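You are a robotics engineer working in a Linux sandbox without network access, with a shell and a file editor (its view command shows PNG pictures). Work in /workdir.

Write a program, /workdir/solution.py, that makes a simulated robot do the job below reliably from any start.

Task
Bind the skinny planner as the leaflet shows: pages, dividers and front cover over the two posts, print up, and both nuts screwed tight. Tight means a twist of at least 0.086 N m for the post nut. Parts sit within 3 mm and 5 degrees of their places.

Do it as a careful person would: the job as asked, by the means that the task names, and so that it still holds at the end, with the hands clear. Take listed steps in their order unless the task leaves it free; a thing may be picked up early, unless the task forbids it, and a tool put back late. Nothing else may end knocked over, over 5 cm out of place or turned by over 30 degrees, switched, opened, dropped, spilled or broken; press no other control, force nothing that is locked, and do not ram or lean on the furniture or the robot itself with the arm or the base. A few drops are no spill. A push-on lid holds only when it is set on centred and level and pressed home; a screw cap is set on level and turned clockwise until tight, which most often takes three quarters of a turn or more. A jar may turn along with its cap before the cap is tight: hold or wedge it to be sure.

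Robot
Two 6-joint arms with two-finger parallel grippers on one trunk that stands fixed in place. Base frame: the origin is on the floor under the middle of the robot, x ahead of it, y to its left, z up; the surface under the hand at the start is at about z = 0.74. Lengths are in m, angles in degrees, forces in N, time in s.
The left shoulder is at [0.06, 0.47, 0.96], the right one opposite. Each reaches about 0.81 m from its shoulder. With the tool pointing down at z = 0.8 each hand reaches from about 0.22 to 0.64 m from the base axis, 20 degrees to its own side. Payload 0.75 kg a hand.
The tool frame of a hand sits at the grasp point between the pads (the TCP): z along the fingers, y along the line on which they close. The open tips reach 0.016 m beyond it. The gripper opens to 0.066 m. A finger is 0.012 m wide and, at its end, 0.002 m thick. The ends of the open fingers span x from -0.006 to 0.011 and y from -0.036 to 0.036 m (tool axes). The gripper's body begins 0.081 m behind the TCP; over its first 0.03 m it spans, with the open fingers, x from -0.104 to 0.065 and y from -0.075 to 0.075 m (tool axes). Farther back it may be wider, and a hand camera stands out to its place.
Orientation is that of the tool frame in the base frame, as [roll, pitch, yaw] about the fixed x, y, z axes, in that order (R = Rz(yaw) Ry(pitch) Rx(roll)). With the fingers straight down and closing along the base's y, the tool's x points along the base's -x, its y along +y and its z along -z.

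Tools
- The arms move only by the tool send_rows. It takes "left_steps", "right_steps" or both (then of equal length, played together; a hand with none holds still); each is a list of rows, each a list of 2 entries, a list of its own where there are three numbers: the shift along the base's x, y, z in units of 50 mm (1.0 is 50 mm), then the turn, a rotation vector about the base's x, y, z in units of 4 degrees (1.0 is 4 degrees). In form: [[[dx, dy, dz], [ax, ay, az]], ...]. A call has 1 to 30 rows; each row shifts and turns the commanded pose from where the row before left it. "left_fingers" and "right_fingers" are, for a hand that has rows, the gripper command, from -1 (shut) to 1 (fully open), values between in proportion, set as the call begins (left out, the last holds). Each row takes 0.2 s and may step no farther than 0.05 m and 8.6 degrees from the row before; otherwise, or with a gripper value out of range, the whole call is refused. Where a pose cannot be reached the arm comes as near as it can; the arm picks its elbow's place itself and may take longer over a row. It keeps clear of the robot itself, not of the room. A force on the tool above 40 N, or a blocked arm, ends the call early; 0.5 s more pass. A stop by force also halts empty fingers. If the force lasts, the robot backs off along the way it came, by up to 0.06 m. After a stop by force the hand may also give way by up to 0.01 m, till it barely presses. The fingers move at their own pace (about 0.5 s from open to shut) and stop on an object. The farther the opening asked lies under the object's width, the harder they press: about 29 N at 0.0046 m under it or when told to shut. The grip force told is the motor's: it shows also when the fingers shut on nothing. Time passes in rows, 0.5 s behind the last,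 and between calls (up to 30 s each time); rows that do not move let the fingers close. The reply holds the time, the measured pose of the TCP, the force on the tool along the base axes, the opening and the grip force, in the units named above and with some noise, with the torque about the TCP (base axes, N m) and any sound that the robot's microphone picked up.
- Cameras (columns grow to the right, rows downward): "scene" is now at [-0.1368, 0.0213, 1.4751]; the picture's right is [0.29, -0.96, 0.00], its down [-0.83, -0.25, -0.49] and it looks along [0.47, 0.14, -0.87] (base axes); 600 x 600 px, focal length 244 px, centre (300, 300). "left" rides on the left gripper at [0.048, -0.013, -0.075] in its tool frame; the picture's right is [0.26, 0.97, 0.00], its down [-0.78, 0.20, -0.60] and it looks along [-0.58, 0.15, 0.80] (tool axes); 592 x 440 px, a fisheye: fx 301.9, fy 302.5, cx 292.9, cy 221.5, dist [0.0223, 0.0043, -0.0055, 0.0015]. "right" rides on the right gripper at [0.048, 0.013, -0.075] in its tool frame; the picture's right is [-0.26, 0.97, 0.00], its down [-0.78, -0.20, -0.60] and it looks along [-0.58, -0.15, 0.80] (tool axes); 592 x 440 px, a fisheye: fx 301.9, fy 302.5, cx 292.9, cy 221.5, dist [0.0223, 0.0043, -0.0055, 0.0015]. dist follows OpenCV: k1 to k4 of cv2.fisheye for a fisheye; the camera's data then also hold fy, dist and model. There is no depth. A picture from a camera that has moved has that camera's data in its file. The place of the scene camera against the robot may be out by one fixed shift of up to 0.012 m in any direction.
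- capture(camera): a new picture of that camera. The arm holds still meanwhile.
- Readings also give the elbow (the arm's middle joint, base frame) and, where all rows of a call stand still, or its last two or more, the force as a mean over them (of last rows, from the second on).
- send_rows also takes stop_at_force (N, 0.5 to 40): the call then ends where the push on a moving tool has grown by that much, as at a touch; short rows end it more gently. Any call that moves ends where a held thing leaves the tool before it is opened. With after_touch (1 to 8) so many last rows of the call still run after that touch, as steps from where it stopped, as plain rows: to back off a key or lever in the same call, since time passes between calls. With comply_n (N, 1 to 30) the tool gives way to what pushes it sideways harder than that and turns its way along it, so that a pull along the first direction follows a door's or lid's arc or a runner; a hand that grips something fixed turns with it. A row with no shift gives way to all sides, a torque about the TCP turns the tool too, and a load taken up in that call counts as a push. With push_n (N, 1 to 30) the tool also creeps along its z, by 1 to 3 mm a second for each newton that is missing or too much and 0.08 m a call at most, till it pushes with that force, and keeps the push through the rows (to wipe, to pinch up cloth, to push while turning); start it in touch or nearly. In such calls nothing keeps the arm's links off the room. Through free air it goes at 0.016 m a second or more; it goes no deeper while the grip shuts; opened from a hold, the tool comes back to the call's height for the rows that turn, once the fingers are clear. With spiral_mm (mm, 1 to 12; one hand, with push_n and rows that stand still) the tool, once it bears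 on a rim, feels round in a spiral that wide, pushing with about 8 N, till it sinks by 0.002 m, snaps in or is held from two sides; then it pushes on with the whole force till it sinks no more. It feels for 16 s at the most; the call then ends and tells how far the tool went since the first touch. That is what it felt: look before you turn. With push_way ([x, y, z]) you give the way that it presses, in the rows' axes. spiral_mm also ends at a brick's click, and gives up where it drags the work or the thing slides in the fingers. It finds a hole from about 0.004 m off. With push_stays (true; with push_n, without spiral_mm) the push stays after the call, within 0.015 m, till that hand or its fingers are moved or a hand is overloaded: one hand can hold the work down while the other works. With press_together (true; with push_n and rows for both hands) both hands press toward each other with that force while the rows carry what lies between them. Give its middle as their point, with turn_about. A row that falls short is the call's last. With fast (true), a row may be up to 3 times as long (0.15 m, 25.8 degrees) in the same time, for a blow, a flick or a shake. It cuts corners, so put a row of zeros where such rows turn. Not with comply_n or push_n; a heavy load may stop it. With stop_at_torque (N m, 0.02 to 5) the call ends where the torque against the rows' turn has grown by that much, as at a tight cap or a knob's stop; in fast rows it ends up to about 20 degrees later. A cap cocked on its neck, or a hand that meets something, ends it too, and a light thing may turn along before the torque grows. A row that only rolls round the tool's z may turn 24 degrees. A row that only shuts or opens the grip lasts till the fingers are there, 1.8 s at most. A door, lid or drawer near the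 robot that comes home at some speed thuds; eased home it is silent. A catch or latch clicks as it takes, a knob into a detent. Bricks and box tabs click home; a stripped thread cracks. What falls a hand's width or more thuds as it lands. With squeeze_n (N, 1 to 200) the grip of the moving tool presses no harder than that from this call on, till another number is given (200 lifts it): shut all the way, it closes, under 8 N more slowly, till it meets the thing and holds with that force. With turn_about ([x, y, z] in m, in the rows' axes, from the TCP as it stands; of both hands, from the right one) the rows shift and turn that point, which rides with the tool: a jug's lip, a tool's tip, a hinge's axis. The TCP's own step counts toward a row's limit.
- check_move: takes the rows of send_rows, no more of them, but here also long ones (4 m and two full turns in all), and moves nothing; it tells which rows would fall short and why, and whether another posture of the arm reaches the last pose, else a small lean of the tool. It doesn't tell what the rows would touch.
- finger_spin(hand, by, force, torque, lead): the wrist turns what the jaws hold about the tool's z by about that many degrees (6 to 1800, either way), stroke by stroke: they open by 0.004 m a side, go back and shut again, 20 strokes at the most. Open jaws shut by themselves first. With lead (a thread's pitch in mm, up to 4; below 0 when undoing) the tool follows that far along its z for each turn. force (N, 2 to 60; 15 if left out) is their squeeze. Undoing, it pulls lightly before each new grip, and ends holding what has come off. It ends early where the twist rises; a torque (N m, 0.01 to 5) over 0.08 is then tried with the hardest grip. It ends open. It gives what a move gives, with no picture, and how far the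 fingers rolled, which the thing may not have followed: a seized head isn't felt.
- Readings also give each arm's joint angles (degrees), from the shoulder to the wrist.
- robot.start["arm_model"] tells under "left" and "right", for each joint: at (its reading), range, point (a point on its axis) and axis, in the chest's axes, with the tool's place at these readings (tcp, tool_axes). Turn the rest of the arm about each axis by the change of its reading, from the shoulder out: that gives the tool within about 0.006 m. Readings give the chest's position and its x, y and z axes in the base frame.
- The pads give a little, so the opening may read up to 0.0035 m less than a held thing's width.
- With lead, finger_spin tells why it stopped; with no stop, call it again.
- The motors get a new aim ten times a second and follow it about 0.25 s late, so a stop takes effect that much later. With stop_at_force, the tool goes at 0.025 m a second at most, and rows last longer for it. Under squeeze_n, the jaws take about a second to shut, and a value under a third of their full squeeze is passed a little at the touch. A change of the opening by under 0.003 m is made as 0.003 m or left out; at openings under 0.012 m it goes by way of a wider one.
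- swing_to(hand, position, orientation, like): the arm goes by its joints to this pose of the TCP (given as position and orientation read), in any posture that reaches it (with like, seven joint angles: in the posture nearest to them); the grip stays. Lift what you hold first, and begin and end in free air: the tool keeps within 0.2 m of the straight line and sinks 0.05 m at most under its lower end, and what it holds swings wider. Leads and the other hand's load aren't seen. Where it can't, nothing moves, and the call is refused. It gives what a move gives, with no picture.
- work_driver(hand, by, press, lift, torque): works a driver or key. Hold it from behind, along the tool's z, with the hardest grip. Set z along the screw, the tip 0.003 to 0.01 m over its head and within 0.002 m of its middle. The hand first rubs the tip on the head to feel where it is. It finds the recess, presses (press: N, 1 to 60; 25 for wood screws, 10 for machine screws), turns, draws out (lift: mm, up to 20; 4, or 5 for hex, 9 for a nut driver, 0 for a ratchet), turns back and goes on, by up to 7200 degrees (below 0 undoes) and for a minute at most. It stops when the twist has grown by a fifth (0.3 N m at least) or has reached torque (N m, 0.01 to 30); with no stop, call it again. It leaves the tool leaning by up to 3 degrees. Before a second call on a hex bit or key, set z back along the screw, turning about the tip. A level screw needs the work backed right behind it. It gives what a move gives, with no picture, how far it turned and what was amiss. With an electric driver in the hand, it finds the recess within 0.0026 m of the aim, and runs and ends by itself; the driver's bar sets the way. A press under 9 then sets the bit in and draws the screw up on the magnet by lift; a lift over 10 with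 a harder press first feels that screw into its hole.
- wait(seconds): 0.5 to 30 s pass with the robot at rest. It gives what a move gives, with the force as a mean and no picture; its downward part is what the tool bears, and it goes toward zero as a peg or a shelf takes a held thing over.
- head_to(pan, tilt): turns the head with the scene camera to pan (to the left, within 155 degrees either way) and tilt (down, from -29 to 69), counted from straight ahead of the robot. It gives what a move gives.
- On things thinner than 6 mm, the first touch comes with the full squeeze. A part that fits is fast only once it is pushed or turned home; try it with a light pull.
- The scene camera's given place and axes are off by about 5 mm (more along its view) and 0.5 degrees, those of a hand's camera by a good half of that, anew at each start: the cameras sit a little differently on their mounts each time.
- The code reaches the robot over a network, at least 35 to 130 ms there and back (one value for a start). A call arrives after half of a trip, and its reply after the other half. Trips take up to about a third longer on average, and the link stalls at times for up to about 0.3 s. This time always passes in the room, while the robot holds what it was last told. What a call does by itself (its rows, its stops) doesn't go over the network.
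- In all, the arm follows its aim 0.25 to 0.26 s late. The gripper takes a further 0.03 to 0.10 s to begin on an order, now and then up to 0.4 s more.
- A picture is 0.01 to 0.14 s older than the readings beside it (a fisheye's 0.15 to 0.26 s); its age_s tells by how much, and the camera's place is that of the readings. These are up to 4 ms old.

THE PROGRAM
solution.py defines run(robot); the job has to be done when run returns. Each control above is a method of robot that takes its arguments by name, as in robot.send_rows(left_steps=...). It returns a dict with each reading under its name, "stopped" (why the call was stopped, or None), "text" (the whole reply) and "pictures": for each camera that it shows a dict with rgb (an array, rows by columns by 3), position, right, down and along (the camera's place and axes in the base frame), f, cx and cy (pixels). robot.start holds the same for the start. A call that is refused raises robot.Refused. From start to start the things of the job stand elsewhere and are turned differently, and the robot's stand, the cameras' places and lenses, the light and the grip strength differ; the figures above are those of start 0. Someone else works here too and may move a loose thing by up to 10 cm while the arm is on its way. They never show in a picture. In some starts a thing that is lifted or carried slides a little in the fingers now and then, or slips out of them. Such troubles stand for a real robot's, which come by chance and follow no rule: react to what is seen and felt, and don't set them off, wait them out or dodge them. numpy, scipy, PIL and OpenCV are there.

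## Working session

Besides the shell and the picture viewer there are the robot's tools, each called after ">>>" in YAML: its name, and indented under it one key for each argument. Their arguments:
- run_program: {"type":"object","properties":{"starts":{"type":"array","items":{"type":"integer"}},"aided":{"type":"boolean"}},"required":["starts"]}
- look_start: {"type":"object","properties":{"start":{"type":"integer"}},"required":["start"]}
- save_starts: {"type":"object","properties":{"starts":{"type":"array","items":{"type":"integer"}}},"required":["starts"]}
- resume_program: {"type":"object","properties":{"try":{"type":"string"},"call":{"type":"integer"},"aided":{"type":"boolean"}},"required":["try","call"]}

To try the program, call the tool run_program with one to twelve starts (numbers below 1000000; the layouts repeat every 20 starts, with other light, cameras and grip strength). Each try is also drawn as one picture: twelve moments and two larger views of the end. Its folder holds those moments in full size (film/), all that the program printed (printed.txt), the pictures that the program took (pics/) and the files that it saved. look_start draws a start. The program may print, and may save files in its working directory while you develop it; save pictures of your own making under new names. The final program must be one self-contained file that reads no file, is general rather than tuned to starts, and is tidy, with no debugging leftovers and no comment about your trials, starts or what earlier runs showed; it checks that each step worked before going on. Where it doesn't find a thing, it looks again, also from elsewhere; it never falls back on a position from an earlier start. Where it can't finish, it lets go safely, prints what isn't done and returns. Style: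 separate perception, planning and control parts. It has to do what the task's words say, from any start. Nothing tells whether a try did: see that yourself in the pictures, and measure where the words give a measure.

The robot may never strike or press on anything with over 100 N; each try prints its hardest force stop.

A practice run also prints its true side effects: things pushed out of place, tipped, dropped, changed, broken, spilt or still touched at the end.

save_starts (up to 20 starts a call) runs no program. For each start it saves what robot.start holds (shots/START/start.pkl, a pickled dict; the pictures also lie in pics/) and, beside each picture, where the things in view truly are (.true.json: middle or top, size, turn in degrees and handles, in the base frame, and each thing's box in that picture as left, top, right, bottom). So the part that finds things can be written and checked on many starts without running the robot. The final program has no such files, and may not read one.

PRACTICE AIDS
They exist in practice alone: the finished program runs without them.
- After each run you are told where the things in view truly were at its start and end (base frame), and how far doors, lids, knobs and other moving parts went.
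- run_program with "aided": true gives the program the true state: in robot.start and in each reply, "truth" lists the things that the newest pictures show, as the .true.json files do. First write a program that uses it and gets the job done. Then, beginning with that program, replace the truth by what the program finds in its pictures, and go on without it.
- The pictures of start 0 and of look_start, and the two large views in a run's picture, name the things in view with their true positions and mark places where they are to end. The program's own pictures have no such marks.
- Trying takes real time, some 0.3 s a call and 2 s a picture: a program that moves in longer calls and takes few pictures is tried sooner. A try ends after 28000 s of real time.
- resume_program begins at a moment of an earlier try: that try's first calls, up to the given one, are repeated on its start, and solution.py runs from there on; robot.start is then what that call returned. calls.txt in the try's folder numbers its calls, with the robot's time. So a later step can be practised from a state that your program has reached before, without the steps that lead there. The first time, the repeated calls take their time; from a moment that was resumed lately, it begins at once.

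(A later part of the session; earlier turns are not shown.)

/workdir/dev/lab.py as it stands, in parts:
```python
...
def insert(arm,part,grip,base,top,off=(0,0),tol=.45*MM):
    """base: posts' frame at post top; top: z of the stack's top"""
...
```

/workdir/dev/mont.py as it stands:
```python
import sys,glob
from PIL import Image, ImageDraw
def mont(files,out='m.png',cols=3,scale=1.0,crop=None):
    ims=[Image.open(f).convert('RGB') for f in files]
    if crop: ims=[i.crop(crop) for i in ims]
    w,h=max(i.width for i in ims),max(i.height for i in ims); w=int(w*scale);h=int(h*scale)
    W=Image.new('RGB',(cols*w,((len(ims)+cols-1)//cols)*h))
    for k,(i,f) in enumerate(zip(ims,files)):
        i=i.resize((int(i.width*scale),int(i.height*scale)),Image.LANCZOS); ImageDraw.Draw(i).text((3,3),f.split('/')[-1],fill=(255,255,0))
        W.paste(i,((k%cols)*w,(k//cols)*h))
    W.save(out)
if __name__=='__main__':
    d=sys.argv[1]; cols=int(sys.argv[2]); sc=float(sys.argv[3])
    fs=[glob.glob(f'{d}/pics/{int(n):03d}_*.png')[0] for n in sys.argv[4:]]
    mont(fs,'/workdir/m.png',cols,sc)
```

>>> run_program:
  starts: [100,103,110,117]
  aided: true

```text
start 100: the program ran to its end; ended at 561 s after 404 calls; force stops 0; side effects: none; picture: runs/017_start100/film.png
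truly, at the start (base frame, m): back cover middle [0.342, 0.254, 0.757], turned -20.0 degrees; note page block middle [0.324, 0.515, 0.76], turned -92.0 degrees; teal tab divider middle [0.344, -0.141, 0.759], turned -95.0 degrees; week page block middle [0.322, 0.429, 0.76], turned -92.0 degrees; orange tab divider middle [0.358, 0.031, 0.759], turned -95.0 degrees; month page block middle [0.327, 0.601, 0.76], turned -92.0 degrees; striped front cover middle [0.345, -0.054, 0.759], turned -95.0 degrees; post nut middle [0.227, 0.422, 0.751], turned -62.0 degrees; post nut middle [0.241, -0.046, 0.751], turned 85.0 degrees; cover tray middle [0.33, -0.053, 0.749], turned -95.0 degrees; planner leaflet middle [0.645, 0.236, 0.873], turned -100.0 degrees; page tray middle [0.309, 0.516, 0.749], turned -92.0 degrees; folded teal t-shirt middle [0.53, -0.404, 0.771], turned -89.0 degrees; folded teal t-shirt middle [0.54, -0.4, 0.75], turned -91.0 degrees
truly, at the end (base frame, m): back cover middle [0.337, 0.257, 0.757], turned -22.0 degrees; note page block middle [0.329, 0.605, 0.76], turned -92.0 degrees; teal tab divider middle [0.344, -0.141, 0.759], turned -95.0 degrees; week page block middle [0.322, 0.429, 0.76], turned -92.0 degrees; orange tab divider middle [0.358, 0.031, 0.759], turned -95.0 degrees; month page block middle [0.336, 0.257, 0.763], turned -21.0 degrees; striped front cover middle [0.345, -0.054, 0.759], turned -95.0 degrees; post nut middle [0.227, 0.422, 0.751], turned -62.0 degrees; post nut middle [0.241, -0.046, 0.751], turned 85.0 degrees; page tray middle [0.309, 0.516, 0.749], turned -92.0 degrees; folded teal t-shirt middle [0.53, -0.404, 0.771], turned -89.0 degrees; folded teal t-shirt middle [0.54, -0.4, 0.75], turned -91.0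 degrees; cover tray middle [0.33, -0.053, 0.749], turned -95.0 degrees; planner leaflet middle [0.645, 0.236, 0.873], turned -100.0 degrees
Setback: the planner isn't where it was.
Setback: the planner isn't where it was.
Setback: the back cover can't be found.
Setback: the back cover can't be found.
Setback: the back cover can't be found.
Setback: the back cover can't be found.
Setback: the back cover can't be found.
Setback: the back cover can't be found.
Giving up: too many setbacks in one step.
Not done: the note pages not bound, the teal divider not bound, the week pages not bound, the orange divider not bound, the month pages not bound, the front cover not bound, nut 1 not tight, nut 2 not tight.

start 103: the program ran to its end; ended at 623 s after 469 calls; force stops 0; side effects: none; picture: runs/017_start103/film.png
truly, at the start (base frame, m): back cover middle [0.391, 0.192, 0.757], turned -122.0 degrees; note page block middle [0.388, 0.49, 0.76], turned -91.0 degrees; teal tab divider middle [0.412, -0.163, 0.759], turned -82.0 degrees; week page block middle [0.387, 0.404, 0.76], turned -91.0 degrees; orange tab divider middle [0.389, 0.008, 0.759], turned -82.0 degrees; month page block middle [0.39, 0.576, 0.76], turned -91.0 degrees; striped front cover middle [0.395, -0.078, 0.759], turned -82.0 degrees; post nut middle [0.294, 0.419, 0.751], turned 158.0 degrees; post nut middle [0.291, -0.093, 0.751], turned 98.0 degrees; cover tray middle [0.38, -0.08, 0.749], turned -82.0 degrees; planner leaflet middle [0.664, 0.165, 0.873], turned -86.0 degrees; page tray middle [0.373, 0.49, 0.749], turned -91.0 degrees
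truly, at the end (base frame, m): back cover middle [0.388, 0.194, 0.757], turned -121.0 degrees; note page block middle [0.389, 0.193, 0.745], turned -122.0 degrees; teal tab divider middle [0.393, 0.19, 0.749], turned -121.0 degrees; week page block middle [0.363, 0.208, 0.767], turned -126.0 degrees; orange tab divider middle [0.389, 0.007, 0.759], turned -81.0 degrees; month page block middle [0.39, 0.576, 0.76], turned -91.0 degrees; striped front cover middle [0.395, -0.078, 0.759], turned -82.0 degrees; post nut middle [0.294, 0.419, 0.751], turned 158.0 degrees; post nut middle [0.291, -0.093, 0.751], turned 98.0 degrees; page tray middle [0.373, 0.49, 0.749], turned -91.0 degrees; folded teal t-shirt middle [0.58, -0.455, 0.771], turned -89.0 degrees; folded teal t-shirt middle [0.59, -0.451, 0.75], turned -91.0 degrees; cover tray middle [0.38, -0.08, 0.749], turned -82.0 degrees
Setback: the planner isn't where it was.
Setback: the left arm fell short (stopped in row 10 (left hand): the held thing left the tool; the commanded pose is now the measured one).
Setback: the week pages can't be found or reached.
Setback: the week pages can't be found or reached.
Setback: the week pages can't be found or reached.
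Setback: the week pages can't be found or reached.
Setback: the week pages can't be found or reached.
Setback: the week pages can't be found or reached.
Giving up: too many setbacks in one step.
Not done: the week pages not bound, the orange divider not bound, the month pages not bound, the front cover not bound, nut 1 not tight, nut 2 not tight.

start 110: the program ran to its end; ended at 2043 s after 985 calls; force stops 0; side effects: none; picture: runs/017_start110/film.png
truly, at the start (base frame, m): back cover middle [0.379, 0.146, 0.757], turned 172.0 degrees; note page block middle [0.391, 0.451, 0.76], turned -82.0 degrees; teal tab divider middle [0.422, -0.257, 0.759], turned -83.0 degrees; week page block middle [0.404, 0.366, 0.76], turned -82.0 degrees; orange tab divider middle [0.402, -0.086, 0.759], turned -83.0 degrees; month page block middle [0.378, 0.536, 0.76], turned -82.0 degrees; striped front cover middle [0.406, -0.172, 0.759], turned -83.0 degrees; post nut middle [0.31, 0.418, 0.751], turned -95.0 degrees; post nut middle [0.302, -0.184, 0.751], turned 97.0 degrees; cover tray middle [0.391, -0.174, 0.749], turned -83.0 degrees; planner leaflet middle [0.7, 0.137, 0.873], turned -95.0 degrees; folded teal t-shirt middle [0.58, -0.504, 0.771], turned -89.0 degrees; folded teal t-shirt middle [0.59, -0.5, 0.75], turned -91.0 degrees
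truly, at the end (base frame, m): back cover middle [0.469, 0.112, 0.757], turned -108.0 degrees; note page block middle [0.469, 0.112, 0.745], turned -107.0 degrees; teal tab divider middle [0.476, 0.11, 0.749], turned -107.0 degrees; week page block middle [0.469, 0.112, 0.753], turned -107.0 degrees; orange tab divider middle [0.474, 0.11, 0.757], turned -107.0 degrees; month page block middle [0.469, 0.111, 0.761], turned -107.0 degrees; striped front cover middle [0.47, 0.111, 0.765], turned -107.0 degrees; post nut middle [0.441, 0.14, 0.772], turned -167.0 degrees; post nut middle [0.279, -0.001, 0.747], turned 118.0 degrees; page tray middle [0.376, 0.449, 0.749], turned -82.0 degrees; cover tray middle [0.391, -0.174, 0.749], turned -83.0 degrees; folded teal t-shirt middle [0.58, -0.504, 0.771], turned -89.0 degrees; folded teal t-shirt middle [0.59, -0.5, 0.75], turned -91.0 degrees
Setback: the planner isn't where it was.
Setback: the nut doesn't sit tight on its post.
Setback: the turning of the nut was cut short (stopped in row 14 (left hand): the held thing left the tool; the commanded pose is now the measured one).
Setback: the fingers didn't close on the nut on its post.
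Setback: the fingers didn't close on the nut on its post.
Setback: the fingers didn't close on the nut on its post.
Setback: the fingers didn't close on the nut on its post.
Setback: row 1 steps farther than a row can; nothing moved.
Setback: row 1 steps farther than a row can; nothing moved.
Setback: row 1 steps farther than a row can; nothing moved.
Setback: row 1 steps farther than a row can; nothing moved.
Setback: row 1 steps farther than a row can; nothing moved.
Setback: the nut can't be found or reached.
Setback: the nut can't be found or reached.
Setback: row 1 steps farther than a row can; nothing moved.
Setback: the nut can't be found or reached.
Giving up: too many setbacks in one step.
Not done: nut 2 not tight.

start 117: the program ran to its end; ended at 3406 s after 2610 calls; force stops 0; side effects: none; picture: runs/017_start117/film.png
truly, at the start (base frame, m): back cover middle [0.413, 0.135, 0.757], turned 41.0 degrees; note page block middle [0.458, 0.387, 0.76], turned -98.0 degrees; teal tab divider middle [0.447, -0.224, 0.759], turned -88.0 degrees; week page block middle [0.446, 0.302, 0.76], turned -98.0 degrees; orange tab divider middle [0.441, -0.052, 0.759], turned -88.0 degrees; month page block middle [0.47, 0.472, 0.76], turned -98.0 degrees; striped front cover middle [0.438, -0.138, 0.759], turned -88.0 degrees; post nut middle [0.354, 0.402, 0.751], turned 82.0 degrees; post nut middle [0.323, -0.125, 0.751], turned 136.0 degrees; cover tray middle [0.423, -0.138, 0.749], turned -88.0 degrees; page tray middle [0.443, 0.389, 0.749], turned -98.0 degrees; planner leaflet middle [0.719, 0.126, 0.873], turned -91.0 degrees
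truly, at the end (base frame, m): back cover middle [0.413, 0.135, 0.757], turned 41.0 degrees; note page block middle [0.458, 0.387, 0.76], turned -98.0 degrees; teal tab divider middle [0.447, -0.224, 0.759], turned -88.0 degrees; week page block middle [0.446, 0.302, 0.76], turned -98.0 degrees; orange tab divider middle [0.441, -0.052, 0.759], turned -88.0 degrees; month page block middle [0.47, 0.472, 0.76], turned -98.0 degrees; striped front cover middle [0.438, -0.138, 0.759], turned -88.0 degrees; post nut middle [0.354, 0.402, 0.751], turned 82.0 degrees; post nut middle [0.323, -0.125, 0.751], turned 136.0 degrees; page tray middle [0.443, 0.389, 0.749], turned -98.0 degrees; cover tray middle [0.423, -0.138, 0.749], turned -88.0 degrees; folded teal t-shirt middle [0.63, -0.504, 0.771], turned -89.0 degrees; folded teal t-shirt middle [0.64, -0.5, 0.75], turned -91.0 degrees
be found.
Setback: the note pages can't be found.
Setback: too many setbacks in one step.
Setback: the note pages can't be found.
Setback: the note pages can't be found.
Setback: the note pages can't be found.
Setback: the note pages can't be found.
Setback: the note pages can't be found.
Setback: the note pages can't be found.
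Setback: the note pages can't be found.
Setback: the note pages can't be found.
Setback: too many setbacks in one step.
Setback: the note pages can't be found.
Setback: the note pages can't be found.
Setback: the note pages can't be found.
Setback: the note pages can't be found.
Setback: the note pages can't be found.
Setback: the note pages can't be found.
Setback: the note pages can't be found.
Setback: the note pages can't be found.
Setback: too many setbacks in one step.
Setback: the note pages can't be found.
Setback: the note pages can't be found.
Setback: the note pages can't be found.
Setback: the note pages can't be found.
Setback: the note pages can't be found.
Setback: the note pages can't be found.
Setback: the note pages can't be found.
Setback: the note pages can't be found.
Setback: too many setbacks in one step.
Setback: the note pages can't be found.
Setback: the note pages can't be found.
Setback: the note pages can't be found.
Setback: the note pages can't be found.
Setback: the note pages can't be found.
Setback: the note pages can't be found.
Setback: the note pages can't be found.
Setback: the note pages can't be found.
Setback: too many setbacks in one step.
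Setback: the note pages can't be found.
Setback: the note pages can't be found.
Setback: the note pages can't be found.
Setback: the note pages can't be found.
Setback: the note pages can't be found.
Setback: the note pages can't be found.
Setback: the note pages can't be found.
Setback: the note pages can't be found.
Setback: too many setbacks in one step.
Setback: the note pages can't be found.
Setback: the note pages can't be found.
Setback: the note pages can't be found.
Setback: the note pages can't be found.
Setback: the note pages can't be found.
Setback: the note pages can't be found.
Setback: the note pages can't be found.
Setback: the note pages can't be found.
Setback: too many setbacks in one step.
Giving up: too many setbacks in one step.
Not done: the note pages not bound, the teal divider not bound, the week pages not bound, the orange divider not bound, the month pages not bound, the front cover not bound, nut 1 not tight, nut 2 not tight.
```

```bash
cd /workdir; head -90 runs/017_start100/trace.txt | cut -c1-250
```

```text
   2.4 c4    p2   > calibrate back cover
   2.4 c4    p2     > find back cover
   8.4 c7    p3       = spot_sheets back cover 0.743 [0.12, 0.62, -0.45, 0.85] 0.55 -> [<332.0 261.5 743.0|0.0 0.0 70.0>]  
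  12.5 c11   p5       = fit_mount T<260.0 261.0 1014.0|0.7 1.0 0.1> 0.066 -> <48.2 -9.9 -73.9|-36.6 0.1 75.1>  
  12.5 c11   p5       = spot_sheets back cover 0.743 [0.132, 0.532, 0.06155, 0.4615] 0.55 -> [<335.6 269.7 743.0|0.0 0.0 73.1>, <341.9 290.2 743.0|0.0 0.0 73.1>]  
  16.1 c14   p6       = fit_mount T<346.1 270.3 841.4|-0.0 -0.7 -0.6> 0.066 -> <48.2 -9.9 -73.9|-36.6 0.1 75.1>  
  16.1 c14   p6       = sight_sheet back cover <335.6 269.7 743.0|0.0 0.0 73.1> -> fit 0.98 <341.1 258.6 741.5|1.7 -0.5 73.5>  
  16.1 c14   p6       = measure back cover <335.6 269.7 743.0|0.0 0.0 73.1> -> <341.1 258.6 741.5|1.7 -0.5 73.5>  
  16.1 c14   p6     = find  -> <341.1 258.6 743.0|0.0 0.0 73.5>  
  18.5 c18   p8     = fit_mount T<338.8 258.4 839.7|0.3 0.8 0.5> 0.066 -> <48.2 -9.9 -73.8|-36.6 0.1 75.1>  
  18.5 c18   p8     = sight_sheet back cover <341.1 258.6 743.0|0.0 0.0 73.5> -> fit 0.97 <340.8 259.3 741.7|1.7 -0.7 73.5>  
  22.6 c21   p9     = fit_mount T<366.4 286.2 812.1|0.4 -0.3 69.6> 0.066 -> <48.2 -9.9 -73.8|-36.6 0.1 75.1>  
  22.6 c21   p9     = sight_sheet back cover <348.5 253.3 743.0|0.0 0.0 73.5> -> fit 0.98 <350.0 251.8 743.0|0.2 0.2 73.5>  
  28.7 c25   p11    = fit_mount T<358.7 227.9 808.1|-1.7 2.5 -67.3> 0.066 -> <48.2 -9.9 -73.7|-36.6 0.1 75.1>  
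  28.7 c25   p11    = sight_sheet back cover <348.8 253.4 743.0|0.0 0.0 70.9> -> fit 1.00 <347.7 252.7 743.3|0.9 0.2 70.8>  
  32.8 c29   p13    = fit_mount T<374.1 258.2 812.8|1.1 0.9 3.5> 0.066 -> <48.2 -9.9 -73.7|-36.6 0.1 75.1>  
  32.8 c29   p13    = sight_sheet back cover <350.3 252.0 743.0|0.0 0.0 69.8> -> fit 1.00 <350.1 252.4 742.7|0.1 -0.3 69.9>  
  32.8 c29   p13  = calibrate  -> left err [ 0.  -0.2  0.2 -0.  -2.  -3.5  0.   0.6 -0.3 -0.  -0.2 -0. ] mount [-0.2 -0.2 -0.2] miss 0.35 
  32.8 c29   p13  > calibrate note pages
  32.8 c29   p13    > find note pages
  35.9 c31   p14      = spot_sheets note pages 0.763 [0.12, 0.62, -0.45, 0.85] 0.55 -> [<316.2 526.5 763.0|0.0 0.0 -1.7>]  
  39.0 c35   p16      = spot_sheets note pages 0.763 [0.1162, 0.5162, 0.3265, 0.7265] 0.55 -> [<329.8 515.2 763.0|0.0 0.0 -1.8>]  
  42.2 c39   p18      = sight_sheet note pages <329.8 515.2 763.0|0.0 0.0 -1.8> -> fit 1.00 <330.5 515.6 763.4|0.1 -0.0 -1.8>  
  42.2 c39   p18      = measure note pages <329.8 515.2 763.0|0.0 0.0 -1.8> -> <330.1 515.4 763.1|0.0 0.0 -1.8>  
  42.2 c39   p18    = find  -> <330.1 515.4 763.0|0.0 0.0 -1.8>  
  43.8 c43   p20    = fit_mount T<325.9 516.0 842.4|0.2 1.5 2.9> 0.066 -> <48.2 -9.9 -73.8|-36.6 0.1 75.1>  
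  43.8 c43   p20    = sight_sheet note pages <330.1 515.4 763.0|0.0 0.0 -1.8> -> fit 1.00 <330.3 515.3 762.9|0.2 0.1 -1.8>  
  47.9 c47   p22    = fit_mount T<345.4 543.7 806.9|1.8 1.2 74.0> 0.066 -> None  
  47.9 c47   p22    = sight_sheet note pages <330.3 515.3 763.0|0.0 0.0 -1.8> -> fit 1.00 <330.5 515.5 763.2|0.3 -0.0 -1.7>  
  54.0 c50   p23    = fit_mount T<339.8 485.4 813.9|-2.6 1.3 -67.7> 0.066 -> None  
  54.0 c50   p23    = sight_sheet note pages <331.2 515.6 763.0|0.0 0.0 -1.6> -> fit 1.00 <331.1 515.3 762.8|0.1 -0.3 -1.5>  
  58.1 c54   p25    = fit_mount T<357.6 515.1 807.6|-0.4 1.8 4.2> 0.066 -> <48.2 -9.9 -73.9|-36.6 0.1 75.1>  
  58.1 c54   p25    = sight_sheet note pages <330.4 515.5 763.0|0.0 0.0 -1.7> -> fit 1.00 <330.0 515.6 763.3|0.0 -0.1 -1.8>  
  58.1 c54   p25  = calibrate  -> left err [ 0.  -0.1  0.3 -0.  -2.  -3.4  0.   0.8  0.3  0.  -0.1  0. ] mount [ 0.  -0.3 -0.1] miss 0.34 
  58.1 c54   p25  > survey <330.3 515.5 763.0|0.0 0.0 -1.7>
  61.2 c58   p27    = spot_sheets teal divider 0.761 [0.09026, 0.5703, 0.2755, 0.7555] 0.8 -> []  
  61.2 c58   p27    = spot_sheets week pages 0.763 [0.09026, 0.5703, 0.2755, 0.7555] 0.8 -> [<327.4 429.0 763.0|0.0 0.0 -1.7>]  
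  61.2 c58   p27    = spot_sheets orange divider 0.761 [0.09026, 0.5703, 0.2755, 0.7555] 0.8 -> []  
  61.2 c58   p27    = spot_sheets month pages 0.763 [0.09026, 0.5703, 0.2755, 0.7555] 0.8 -> [<331.9 601.4 763.0|0.0 0.0 -1.7>]  
  61.2 c58   p27    = spot_sheets front cover 0.761 [0.09026, 0.5703, 0.2755, 0.7555] 0.8 -> []  
  61.2 c58   p27    = spot_tray [<330.3 515.5 763.0|0.0 0.0 -1.7>, <327.4 429.0 763.0|0.0 0.0 -1.7>, <331.9 601.4 763.0|0.0 0.0 -1.7>] -> <314.7 515.5 750.0|0.0 0.0 -1.7>  
  61.2 c58   p27    = spot_nuts 0.756 [0.09026, 0.5703, 0.2755, 0.7555] -> [<287.1 465.1 756.0|0.0 0.0 0.0>, <290.7 555.1 756.0|0.0 0.0 0.0>]  
  61.2 c58   p27  > calibrate teal divider
  61.2 c58   p27    > find teal divider
  66.0 c60   p28      = spot_sheets teal divider 0.761 [0.12, 0.62, -0.45, 0.85] 0.55 -> [<312.8 -134.5 761.0|0.0 0.0 -4.0>, <352.8 -137.6 761.0|0.0 0.0 -4.5>]  
  70.2 c64   p30      = fit_mount T<260.6 -132.4 1010.6|-1.0 0.5 -0.2> 0.066 -> <50.1 13.2 -75.8|-36.6 0.0 104.8>  
  70.2 c64   p30      = spot_sheets teal divider 0.761 [0.1128, 0.5128, -0.3345, 0.06551] 0.55 -> [<344.0 -146.4 761.0|0.0 0.0 -4.9>]  
  73.4 c67   p31      = fit_mount T<353.7 -147.9 841.7|0.5 -0.0 -0.1> 0.066 -> <50.2 13.2 -75.8|-36.6 0.0 104.8>  
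  73.4 c67   p31      = sight_sheet teal divider <344.0 -146.4 761.0|0.0 0.0 -4.9> -> fit 1.00 <339.6 -142.2 760.5|-1.6 -0.4 -4.3>  
  73.4 c67   p31      = measure teal divider <344.0 -146.4 761.0|0.0 0.0 -4.9> -> <339.6 -142.2 760.5|-1.6 -0.4 -4.3>  
  73.4 c67   p31    = find  -> <339.6 -142.2 761.0|0.0 0.0 -4.3>  
  75.0 c70   p32    = fit_mount T<338.8 -141.7 840.8|-0.3 -0.3 0.0> 0.066 -> <50.2 13.2 -75.8|-36.6 0.0 104.8>  
  75.0 c70   p32    = sight_sheet teal divider <339.6 -142.2 761.0|0.0 0.0 -4.3> -> fit 1.00 <339.8 -142.2 760.8|-1.6 -0.5 -4.3>  
  79.1 c73   p33    = fit_mount T<359.0 -113.6 808.2|-0.8 2.0 71.3> 0.066 -> <50.2 13.2 -75.9|-36.6 0.0 104.8>  
  79.1 c73   p33    = sight_sheet teal divider <338.0 -134.6 761.0|0.0 0.0 -5.2> -> fit 1.00 <338.1 -134.5 760.6|-0.0 -0.1 -5.2>  
  85.7 c77   p35    = fit_mount T<358.0 -167.7 814.1|0.4 -0.9 -69.9> 0.066 -> <50.0 13.2 -75.6|-36.6 0.0 104.8>  
  85.7 c77   p35    = sight_sheet teal divider <337.0 -135.6 761.0|0.0 0.0 -5.2> -> None  
  90.2 c80   p36    = fit_mount T<368.8 -141.2 809.4|-2.1 0.2 2.2> 0.066 -> <50.2 13.2 -75.8|-36.6 0.0 104.8>  
  90.2 c80   p36    = sight_sheet teal divider <337.0 -135.6 761.0|0.0 0.0 -5.2> -> fit 1.00 <337.0 -135.0 761.0|-0.1 0.0 -5.3>  
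  90.2 c80   p36  = calibrate  -> right err [-0.  -0.   0.2  1.5 -0.9 -0.9  0.   0.4 -0.  -0.   0.   0. ] mount [0.3 0.2 0.2] miss 0.10 
  90.2 c80   p36  > survey <337.6 -135.3 761.0|0.0 0.0 -4.2>
  93.2 c84   p38    = spot_sheets orange divider 0.761 [0.09758, 0.5776, -0.3753, 0.1047] 0.8 -> [<349.9 38.9 761.0|0.0 0.0 -4.0>]  
  93.2 c84   p38    = spot_sheets front cover 0.761 [0.09758, 0.5776, -0.3753, 0.1047] 0.8 -> [<343.2 -47.6 761.0|0.0 0.0 -4.2>]  
  93.2 c84   p38    = spot_tray [<337.6 -135.3 761.0|0.0 0.0 -4.2>, <349.9 38.9 761.0|0.0 0.0 -4.0>, <343.2 -47.6 761.0|0.0 0.0 -4.2>] -> <327.7 -45.9 750.0|0.0 0.0 -4.1>  
  93.2 c84   p38    = spot_nuts 0.756 [0.09758, 0.5776, -0.3753, 0.1047] -> [<298.0 17.1 756.0|0.0 0.0 0.0>, <239.2 -42.9 756.0|0.0 0.0 0.0>, <341.2 13.5 756.0|0.0 0.0 0.0>, <361.6 12.3 756.0|0.0 0.0 0.0>, <302.8 65.1 756.0|0.0 0.0 0.0>, <320.8 14.7 
  93.2 c84   p38  > bind_sheet note pages
  98.0 c86   p38    = choose_leg note pages <330.3 515.5 763.0|0.0 0.0 -1.7> <348.0 253.4 780.0|0.0 0.0 70.0> -> leg 0.2 left hold<0.0 0.0 0.0|0.0 0.0 0.0> <330.3 515.5 763.0|0.0 0.0 -1.7>-><348.0 253.4 780.0|0.0 0.0 70.0> last  
 100.7 c89   p40    = sight_sheet note pages <330.3 515.5 763.0|0.0 0.0 -1.7> -> fit 1.00 <330.2 515.5 763.0|0.1 0.1 -1.7>  
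 100.7 c89   p40    = measure note pages <330.3 515.5 763.0|0.0 0.0 -1.7> -> <330.2 515.4 763.0|0.0 0.0 -1.7>  
 100.7 c89   p40    = note_if_bound note pages <330.2 515.4 763.0|0.0 0.0 -1.7> -> False  
 108.3 c94   p40    = pick note pages leg 0.2 left hold<0.0 0.0 0.0|0.0 0.0 0.0> <330.2 515.4 763.0|0.0 0.0 -1.7>-><348.0 253.4 780.0|0.0 0.0 70.0> last -> None toolT<330.1 515.2 814.6|-0.1 -0.3 -2.3> w55.2 F[-1.0, -1.6, -5.2] gripT<-1.7 0.0 5.2|0.0 
 108.3 c94   p40    > thread_sheet 
 112.9 c97   p42      = sight_held note pages <396.8 234.8 797.5|0.9 -0.4 69.4> -> fit 0.96 <396.8 234.5 797.9|1.1 -0.5 70.1>  
 112.9 c97   p42      = look_with_load  -> . toolT<396.2 233.1 802.6|0.9 -0.4 69.4> w55.2 F[-6.0, 5.4, 2.9] gripT<-1.5 0.1 4.8|-0.2 0.2 -0.6> 
 112.9 c97   p42      = sight_sheet back cover <348.0 253.4 743.0|0.0 0.0 70.0> -> fit 0.55 <347.5 254.0 743.8|-2.4 0.4 70.3>  
 112.9 c97   p42      = measure back cover <348.0 253.4 743.0|0.0 0.0 70.0> -> <347.5 254.0 743.8|-2.4 0.4 70.3>  
 112.9 c97   p42      = sight_posts <347.5 254.0 775.8|0.0 0.0 70.3> -> fit 1.00 <347.6 253.8 775.8|-0.0 -0.0 70.4>  
 120.6 c100  p42      = settle left -> None  
 122.6 c101  p42      = set_on left T<347.0 252.4 785.6|-0.2 0.2 69.8> -> None err [-1.9  0.3 -3.6  0.2  0.4  0.2] 
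 122.6 c103  p44      = sight_held note pages <345.3 254.2 776.9|0.4 -0.1 70.6> -> fit 0.96 <345.3 253.9 777.6|0.9 -3.8 70.5>  
 122.6 c103  p44      = look_with_load  -> . toolT<344.8 252.8 781.6|0.3 0.1 70.0> w55.2 F[0.9, 0.1, 3.6] gripT<-0.9 0.2 4.1|-0.7 3.9 -0.6> 
 125.7 c107  p46      = sight_held note pages <397.4 237.0 806.6|0.7 0.1 70.2> -> fit 0.92 <397.4 237.0 806.6|0.9 -0.1 70.2>  
 125.7 c107  p46      = look_with_load  -> . toolT<396.9 236.2 810.6|0.0 4.0 69.6> w55.2 F[-8.1, 3.7, 2.1] gripT<-0.9 0.2 4.1|-0.9 4.0 -0.6> 
 125.7 c107  p46      = sight_sheet back cover <347.5 254.0 743.8|0.0 0.0 70.3> -> None  
 125.7 c107  p46      = measure back cover <347.5 254.0 743.8|0.0 0.0 70.3> -> None  
 125.7 c107  p46    ! thread_sheet Setback the planner isn't where it was
 125.7 c107  p46  ! bind_sheet Setback the planner isn't where it was
 132.3 c108  p46  > put_down <332.2 601.1 768.0|0.0 0.0 -1.7>
 139.1 c113  p46    = lower_and_let_go <332.2 601.1 768.0|0.0 0.0 -1.7> 0.001 -> None toolT<334.4 603.8 818.1|-0.7 4.1 -1.9> w66.0 F[-0.4, -0.5, -6.0] 
 139.1 c113  p46  > bind_sheet note pages
```

```bash
cd /workdir && head -40 runs/017_start117/trace.txt | cut -c1-220
```

```text
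   2.4 c4    p2   > calibrate back cover
   2.4 c4    p2     > find back cover
   8.3 c7    p3       = spot_sheets back cover 0.743 [0.12, 0.62, -0.45, 0.85] 0.55 -> [<407.4 134.4 743.0|0.0 0.0 131.1>]  
  13.3 c11   p5       = fit_mount T<322.9 129.9 1009.8|1.0 1.0 0.5> 0.0661 -> <46.6 -11.8 -72.8|-36.8 0.1 75.2>  
  13.3 c11   p5       = spot_sheets back cover 0.743 [0.2074, 0.6074, -0.06564, 0.3344] 0.55 -> [<421.3 134.6 743.0|0.0 0.0 130.1>]  
  16.9 c15   p7       = fit_mount T<432.4 138.6 840.4|0.0 -0.6 -0.8> 0.0661 -> <46.5 -11.8 -72.9|-36.8 0.1 75.2>  
  16.9 c15   p7       = sight_sheet back cover <421.3 134.6 743.0|0.0 0.0 130.1> -> fit 1.00 <415.0 134.9 741.0|-1.3 0.2 129.5>  
  16.9 c15   p7       = measure back cover <421.3 134.6 743.0|0.0 0.0 130.1> -> <415.0 134.9 741.0|-1.3 0.2 129.5>  
  16.9 c15   p7     = find  -> <415.0 134.9 743.0|0.0 0.0 129.5>  
  18.6 c19   p9     = fit_mount T<411.2 132.8 839.2|-0.4 0.4 0.5> 0.0661 -> <46.5 -11.8 -72.8|-36.8 0.1 75.2>  
  18.6 c19   p9     = sight_sheet back cover <415.0 134.9 743.0|0.0 0.0 129.5> -> fit 0.98 <415.2 134.4 741.6|-1.2 0.2 129.4>  
  22.9 c22   p10    = fit_mount T<432.5 166.7 809.5|-0.6 -1.6 69.3> 0.0661 -> <46.6 -11.8 -72.9|-36.8 0.1 75.2>  
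  22.9 c22   p10    = sight_sheet back cover <409.8 131.2 743.0|0.0 0.0 130.0> -> fit 1.00 <409.5 130.4 742.9|0.1 0.2 130.0>  
  29.4 c26   p12    = fit_mount T<433.8 99.2 809.9|0.7 -0.1 -70.6> 0.0661 -> <46.5 -11.8 -72.8|-36.8 0.1 75.2>  
  29.4 c26   p12    = sight_sheet back cover <409.0 131.1 743.0|0.0 0.0 129.7> -> fit 1.00 <409.2 132.0 743.3|-0.4 -0.2 129.7>  
  33.5 c30   p14    = fit_mount T<443.5 134.4 810.1|1.0 -1.8 -0.8> 0.0661 -> <46.5 -11.8 -72.9|-36.8 0.1 75.2>  
  33.5 c30   p14    = sight_sheet back cover <408.5 130.8 743.0|0.0 0.0 130.4> -> fit 1.00 <408.3 130.8 743.0|0.5 0.2 130.4>  
  33.5 c30   p14  = calibrate  -> left err [-0.  -0.2 -0.1  1.5  0.7  0.3  0.  -0.1 -0.1  0.2  0.   0. ] mount [-0.4  0.2  0.4] miss 0.17 
  33.5 c30   p14  > calibrate note pages
  33.5 c30   p14    > find note pages
  37.3 c32   p15      = spot_sheets note pages 0.763 [0.12, 0.62, -0.45, 0.85] 0.55 -> []  
  40.7 c36   p17      = spot_sheets note pages 0.763 [0.14, 0.54, 0.05, 0.45] 0.55 -> []  
  47.6 c41   p19      = fit_mount T<257.3 4.9 1006.3|-1.3 0.7 -0.2> 0.0661 -> <45.0 12.9 -74.2|-36.7 0.0 104.9>  
  47.6 c41   p19      = spot_sheets note pages 0.763 [0.14, 0.54, -0.2, 0.2] 0.55 -> []  
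  54.1 c45   p20      = spot_sheets note pages 0.763 [0.14, 0.54, 0.3, 0.7] 0.55 -> []  
  59.0 c49   p21      = fit_mount T<261.2 -249.0 1014.4|-0.8 1.5 -0.3> 0.0661 -> <45.0 12.9 -74.3|-36.7 0.0 104.9>  
  59.0 c49   p21      = spot_sheets note pages 0.763 [0.14, 0.54, -0.45, -0.05] 0.55 -> []  
  65.2 c54   p23      = spot_sheets note pages 0.763 [0.14, 0.54, 0.5, 0.9] 0.55 -> []  
  70.2 c58   p25      = spot_sheets note pages 0.763 [0.26, 0.66, 0.05, 0.45] 0.55 -> []  
  73.7 c61   p26      = spot_sheets note pages 0.763 [0.26, 0.66, 0.3, 0.7] 0.55 -> []  
  79.1 c65   p27      = fit_mount T<371.9 -247.3 1010.3|-0.8 1.5 -0.7> 0.0661 -> <45.0 12.9 -73.9|-36.7 0.0 104.9>  
  79.1 c65   p27      = spot_sheets note pages 0.763 [0.26, 0.66, -0.45, -0.05] 0.55 -> []  
  85.6 c69   p28      = spot_sheets note pages 0.763 [0.26, 0.66, 0.5, 0.9] 0.55 -> []  
  85.6 c69   p28    ! find Setback the note pages can't be found
  85.6 c69   p28  ! calibrate Setback the note pages can't be found
  85.6 c69   p28  > calibrate note pages
  85.6 c69   p28    > find note pages
  89.4 c71   p29      = spot_sheets note pages 0.763 [0.12, 0.62, -0.45, 0.85] 0.55 -> []  
  92.8 c75   p31      = spot_sheets note pages 0.763 [0.14, 0.54, 0.05, 0.45] 0.55 -> []  
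  99.8 c79   p32      = fit_mount T<256.4 4.3 1007.6|-1.3 0.8 -0.1> 0.0661 -> <45.0 12.9 -74.2|-36.7 0.0 104.9>  
```

```bash
cd /workdir
ls runs/017_start117/pics | head -8; python - <<'EOF'
import sys; sys.path.insert(0,'dev')
from mont import mont
import glob
g=lambda r,n: glob.glob(f'runs/{r}/pics/{n:03d}_*.png')[0]
mont([g('017_start117',20),g('017_start100',42),g('017_start100',44),g('017_start100',46)],'m.png',2,1.0)
EOF
```

```text
000_left.json
000_left.png
000_right.json
000_right.png
000_scene.json
000_scene.png
002_left.json
002_left.pngTraceback (most recent call last):
  File "<stdin>", line 5, in <module>
  File "<stdin>", line 4, in <lambda>
IndexError: list index out of range
```

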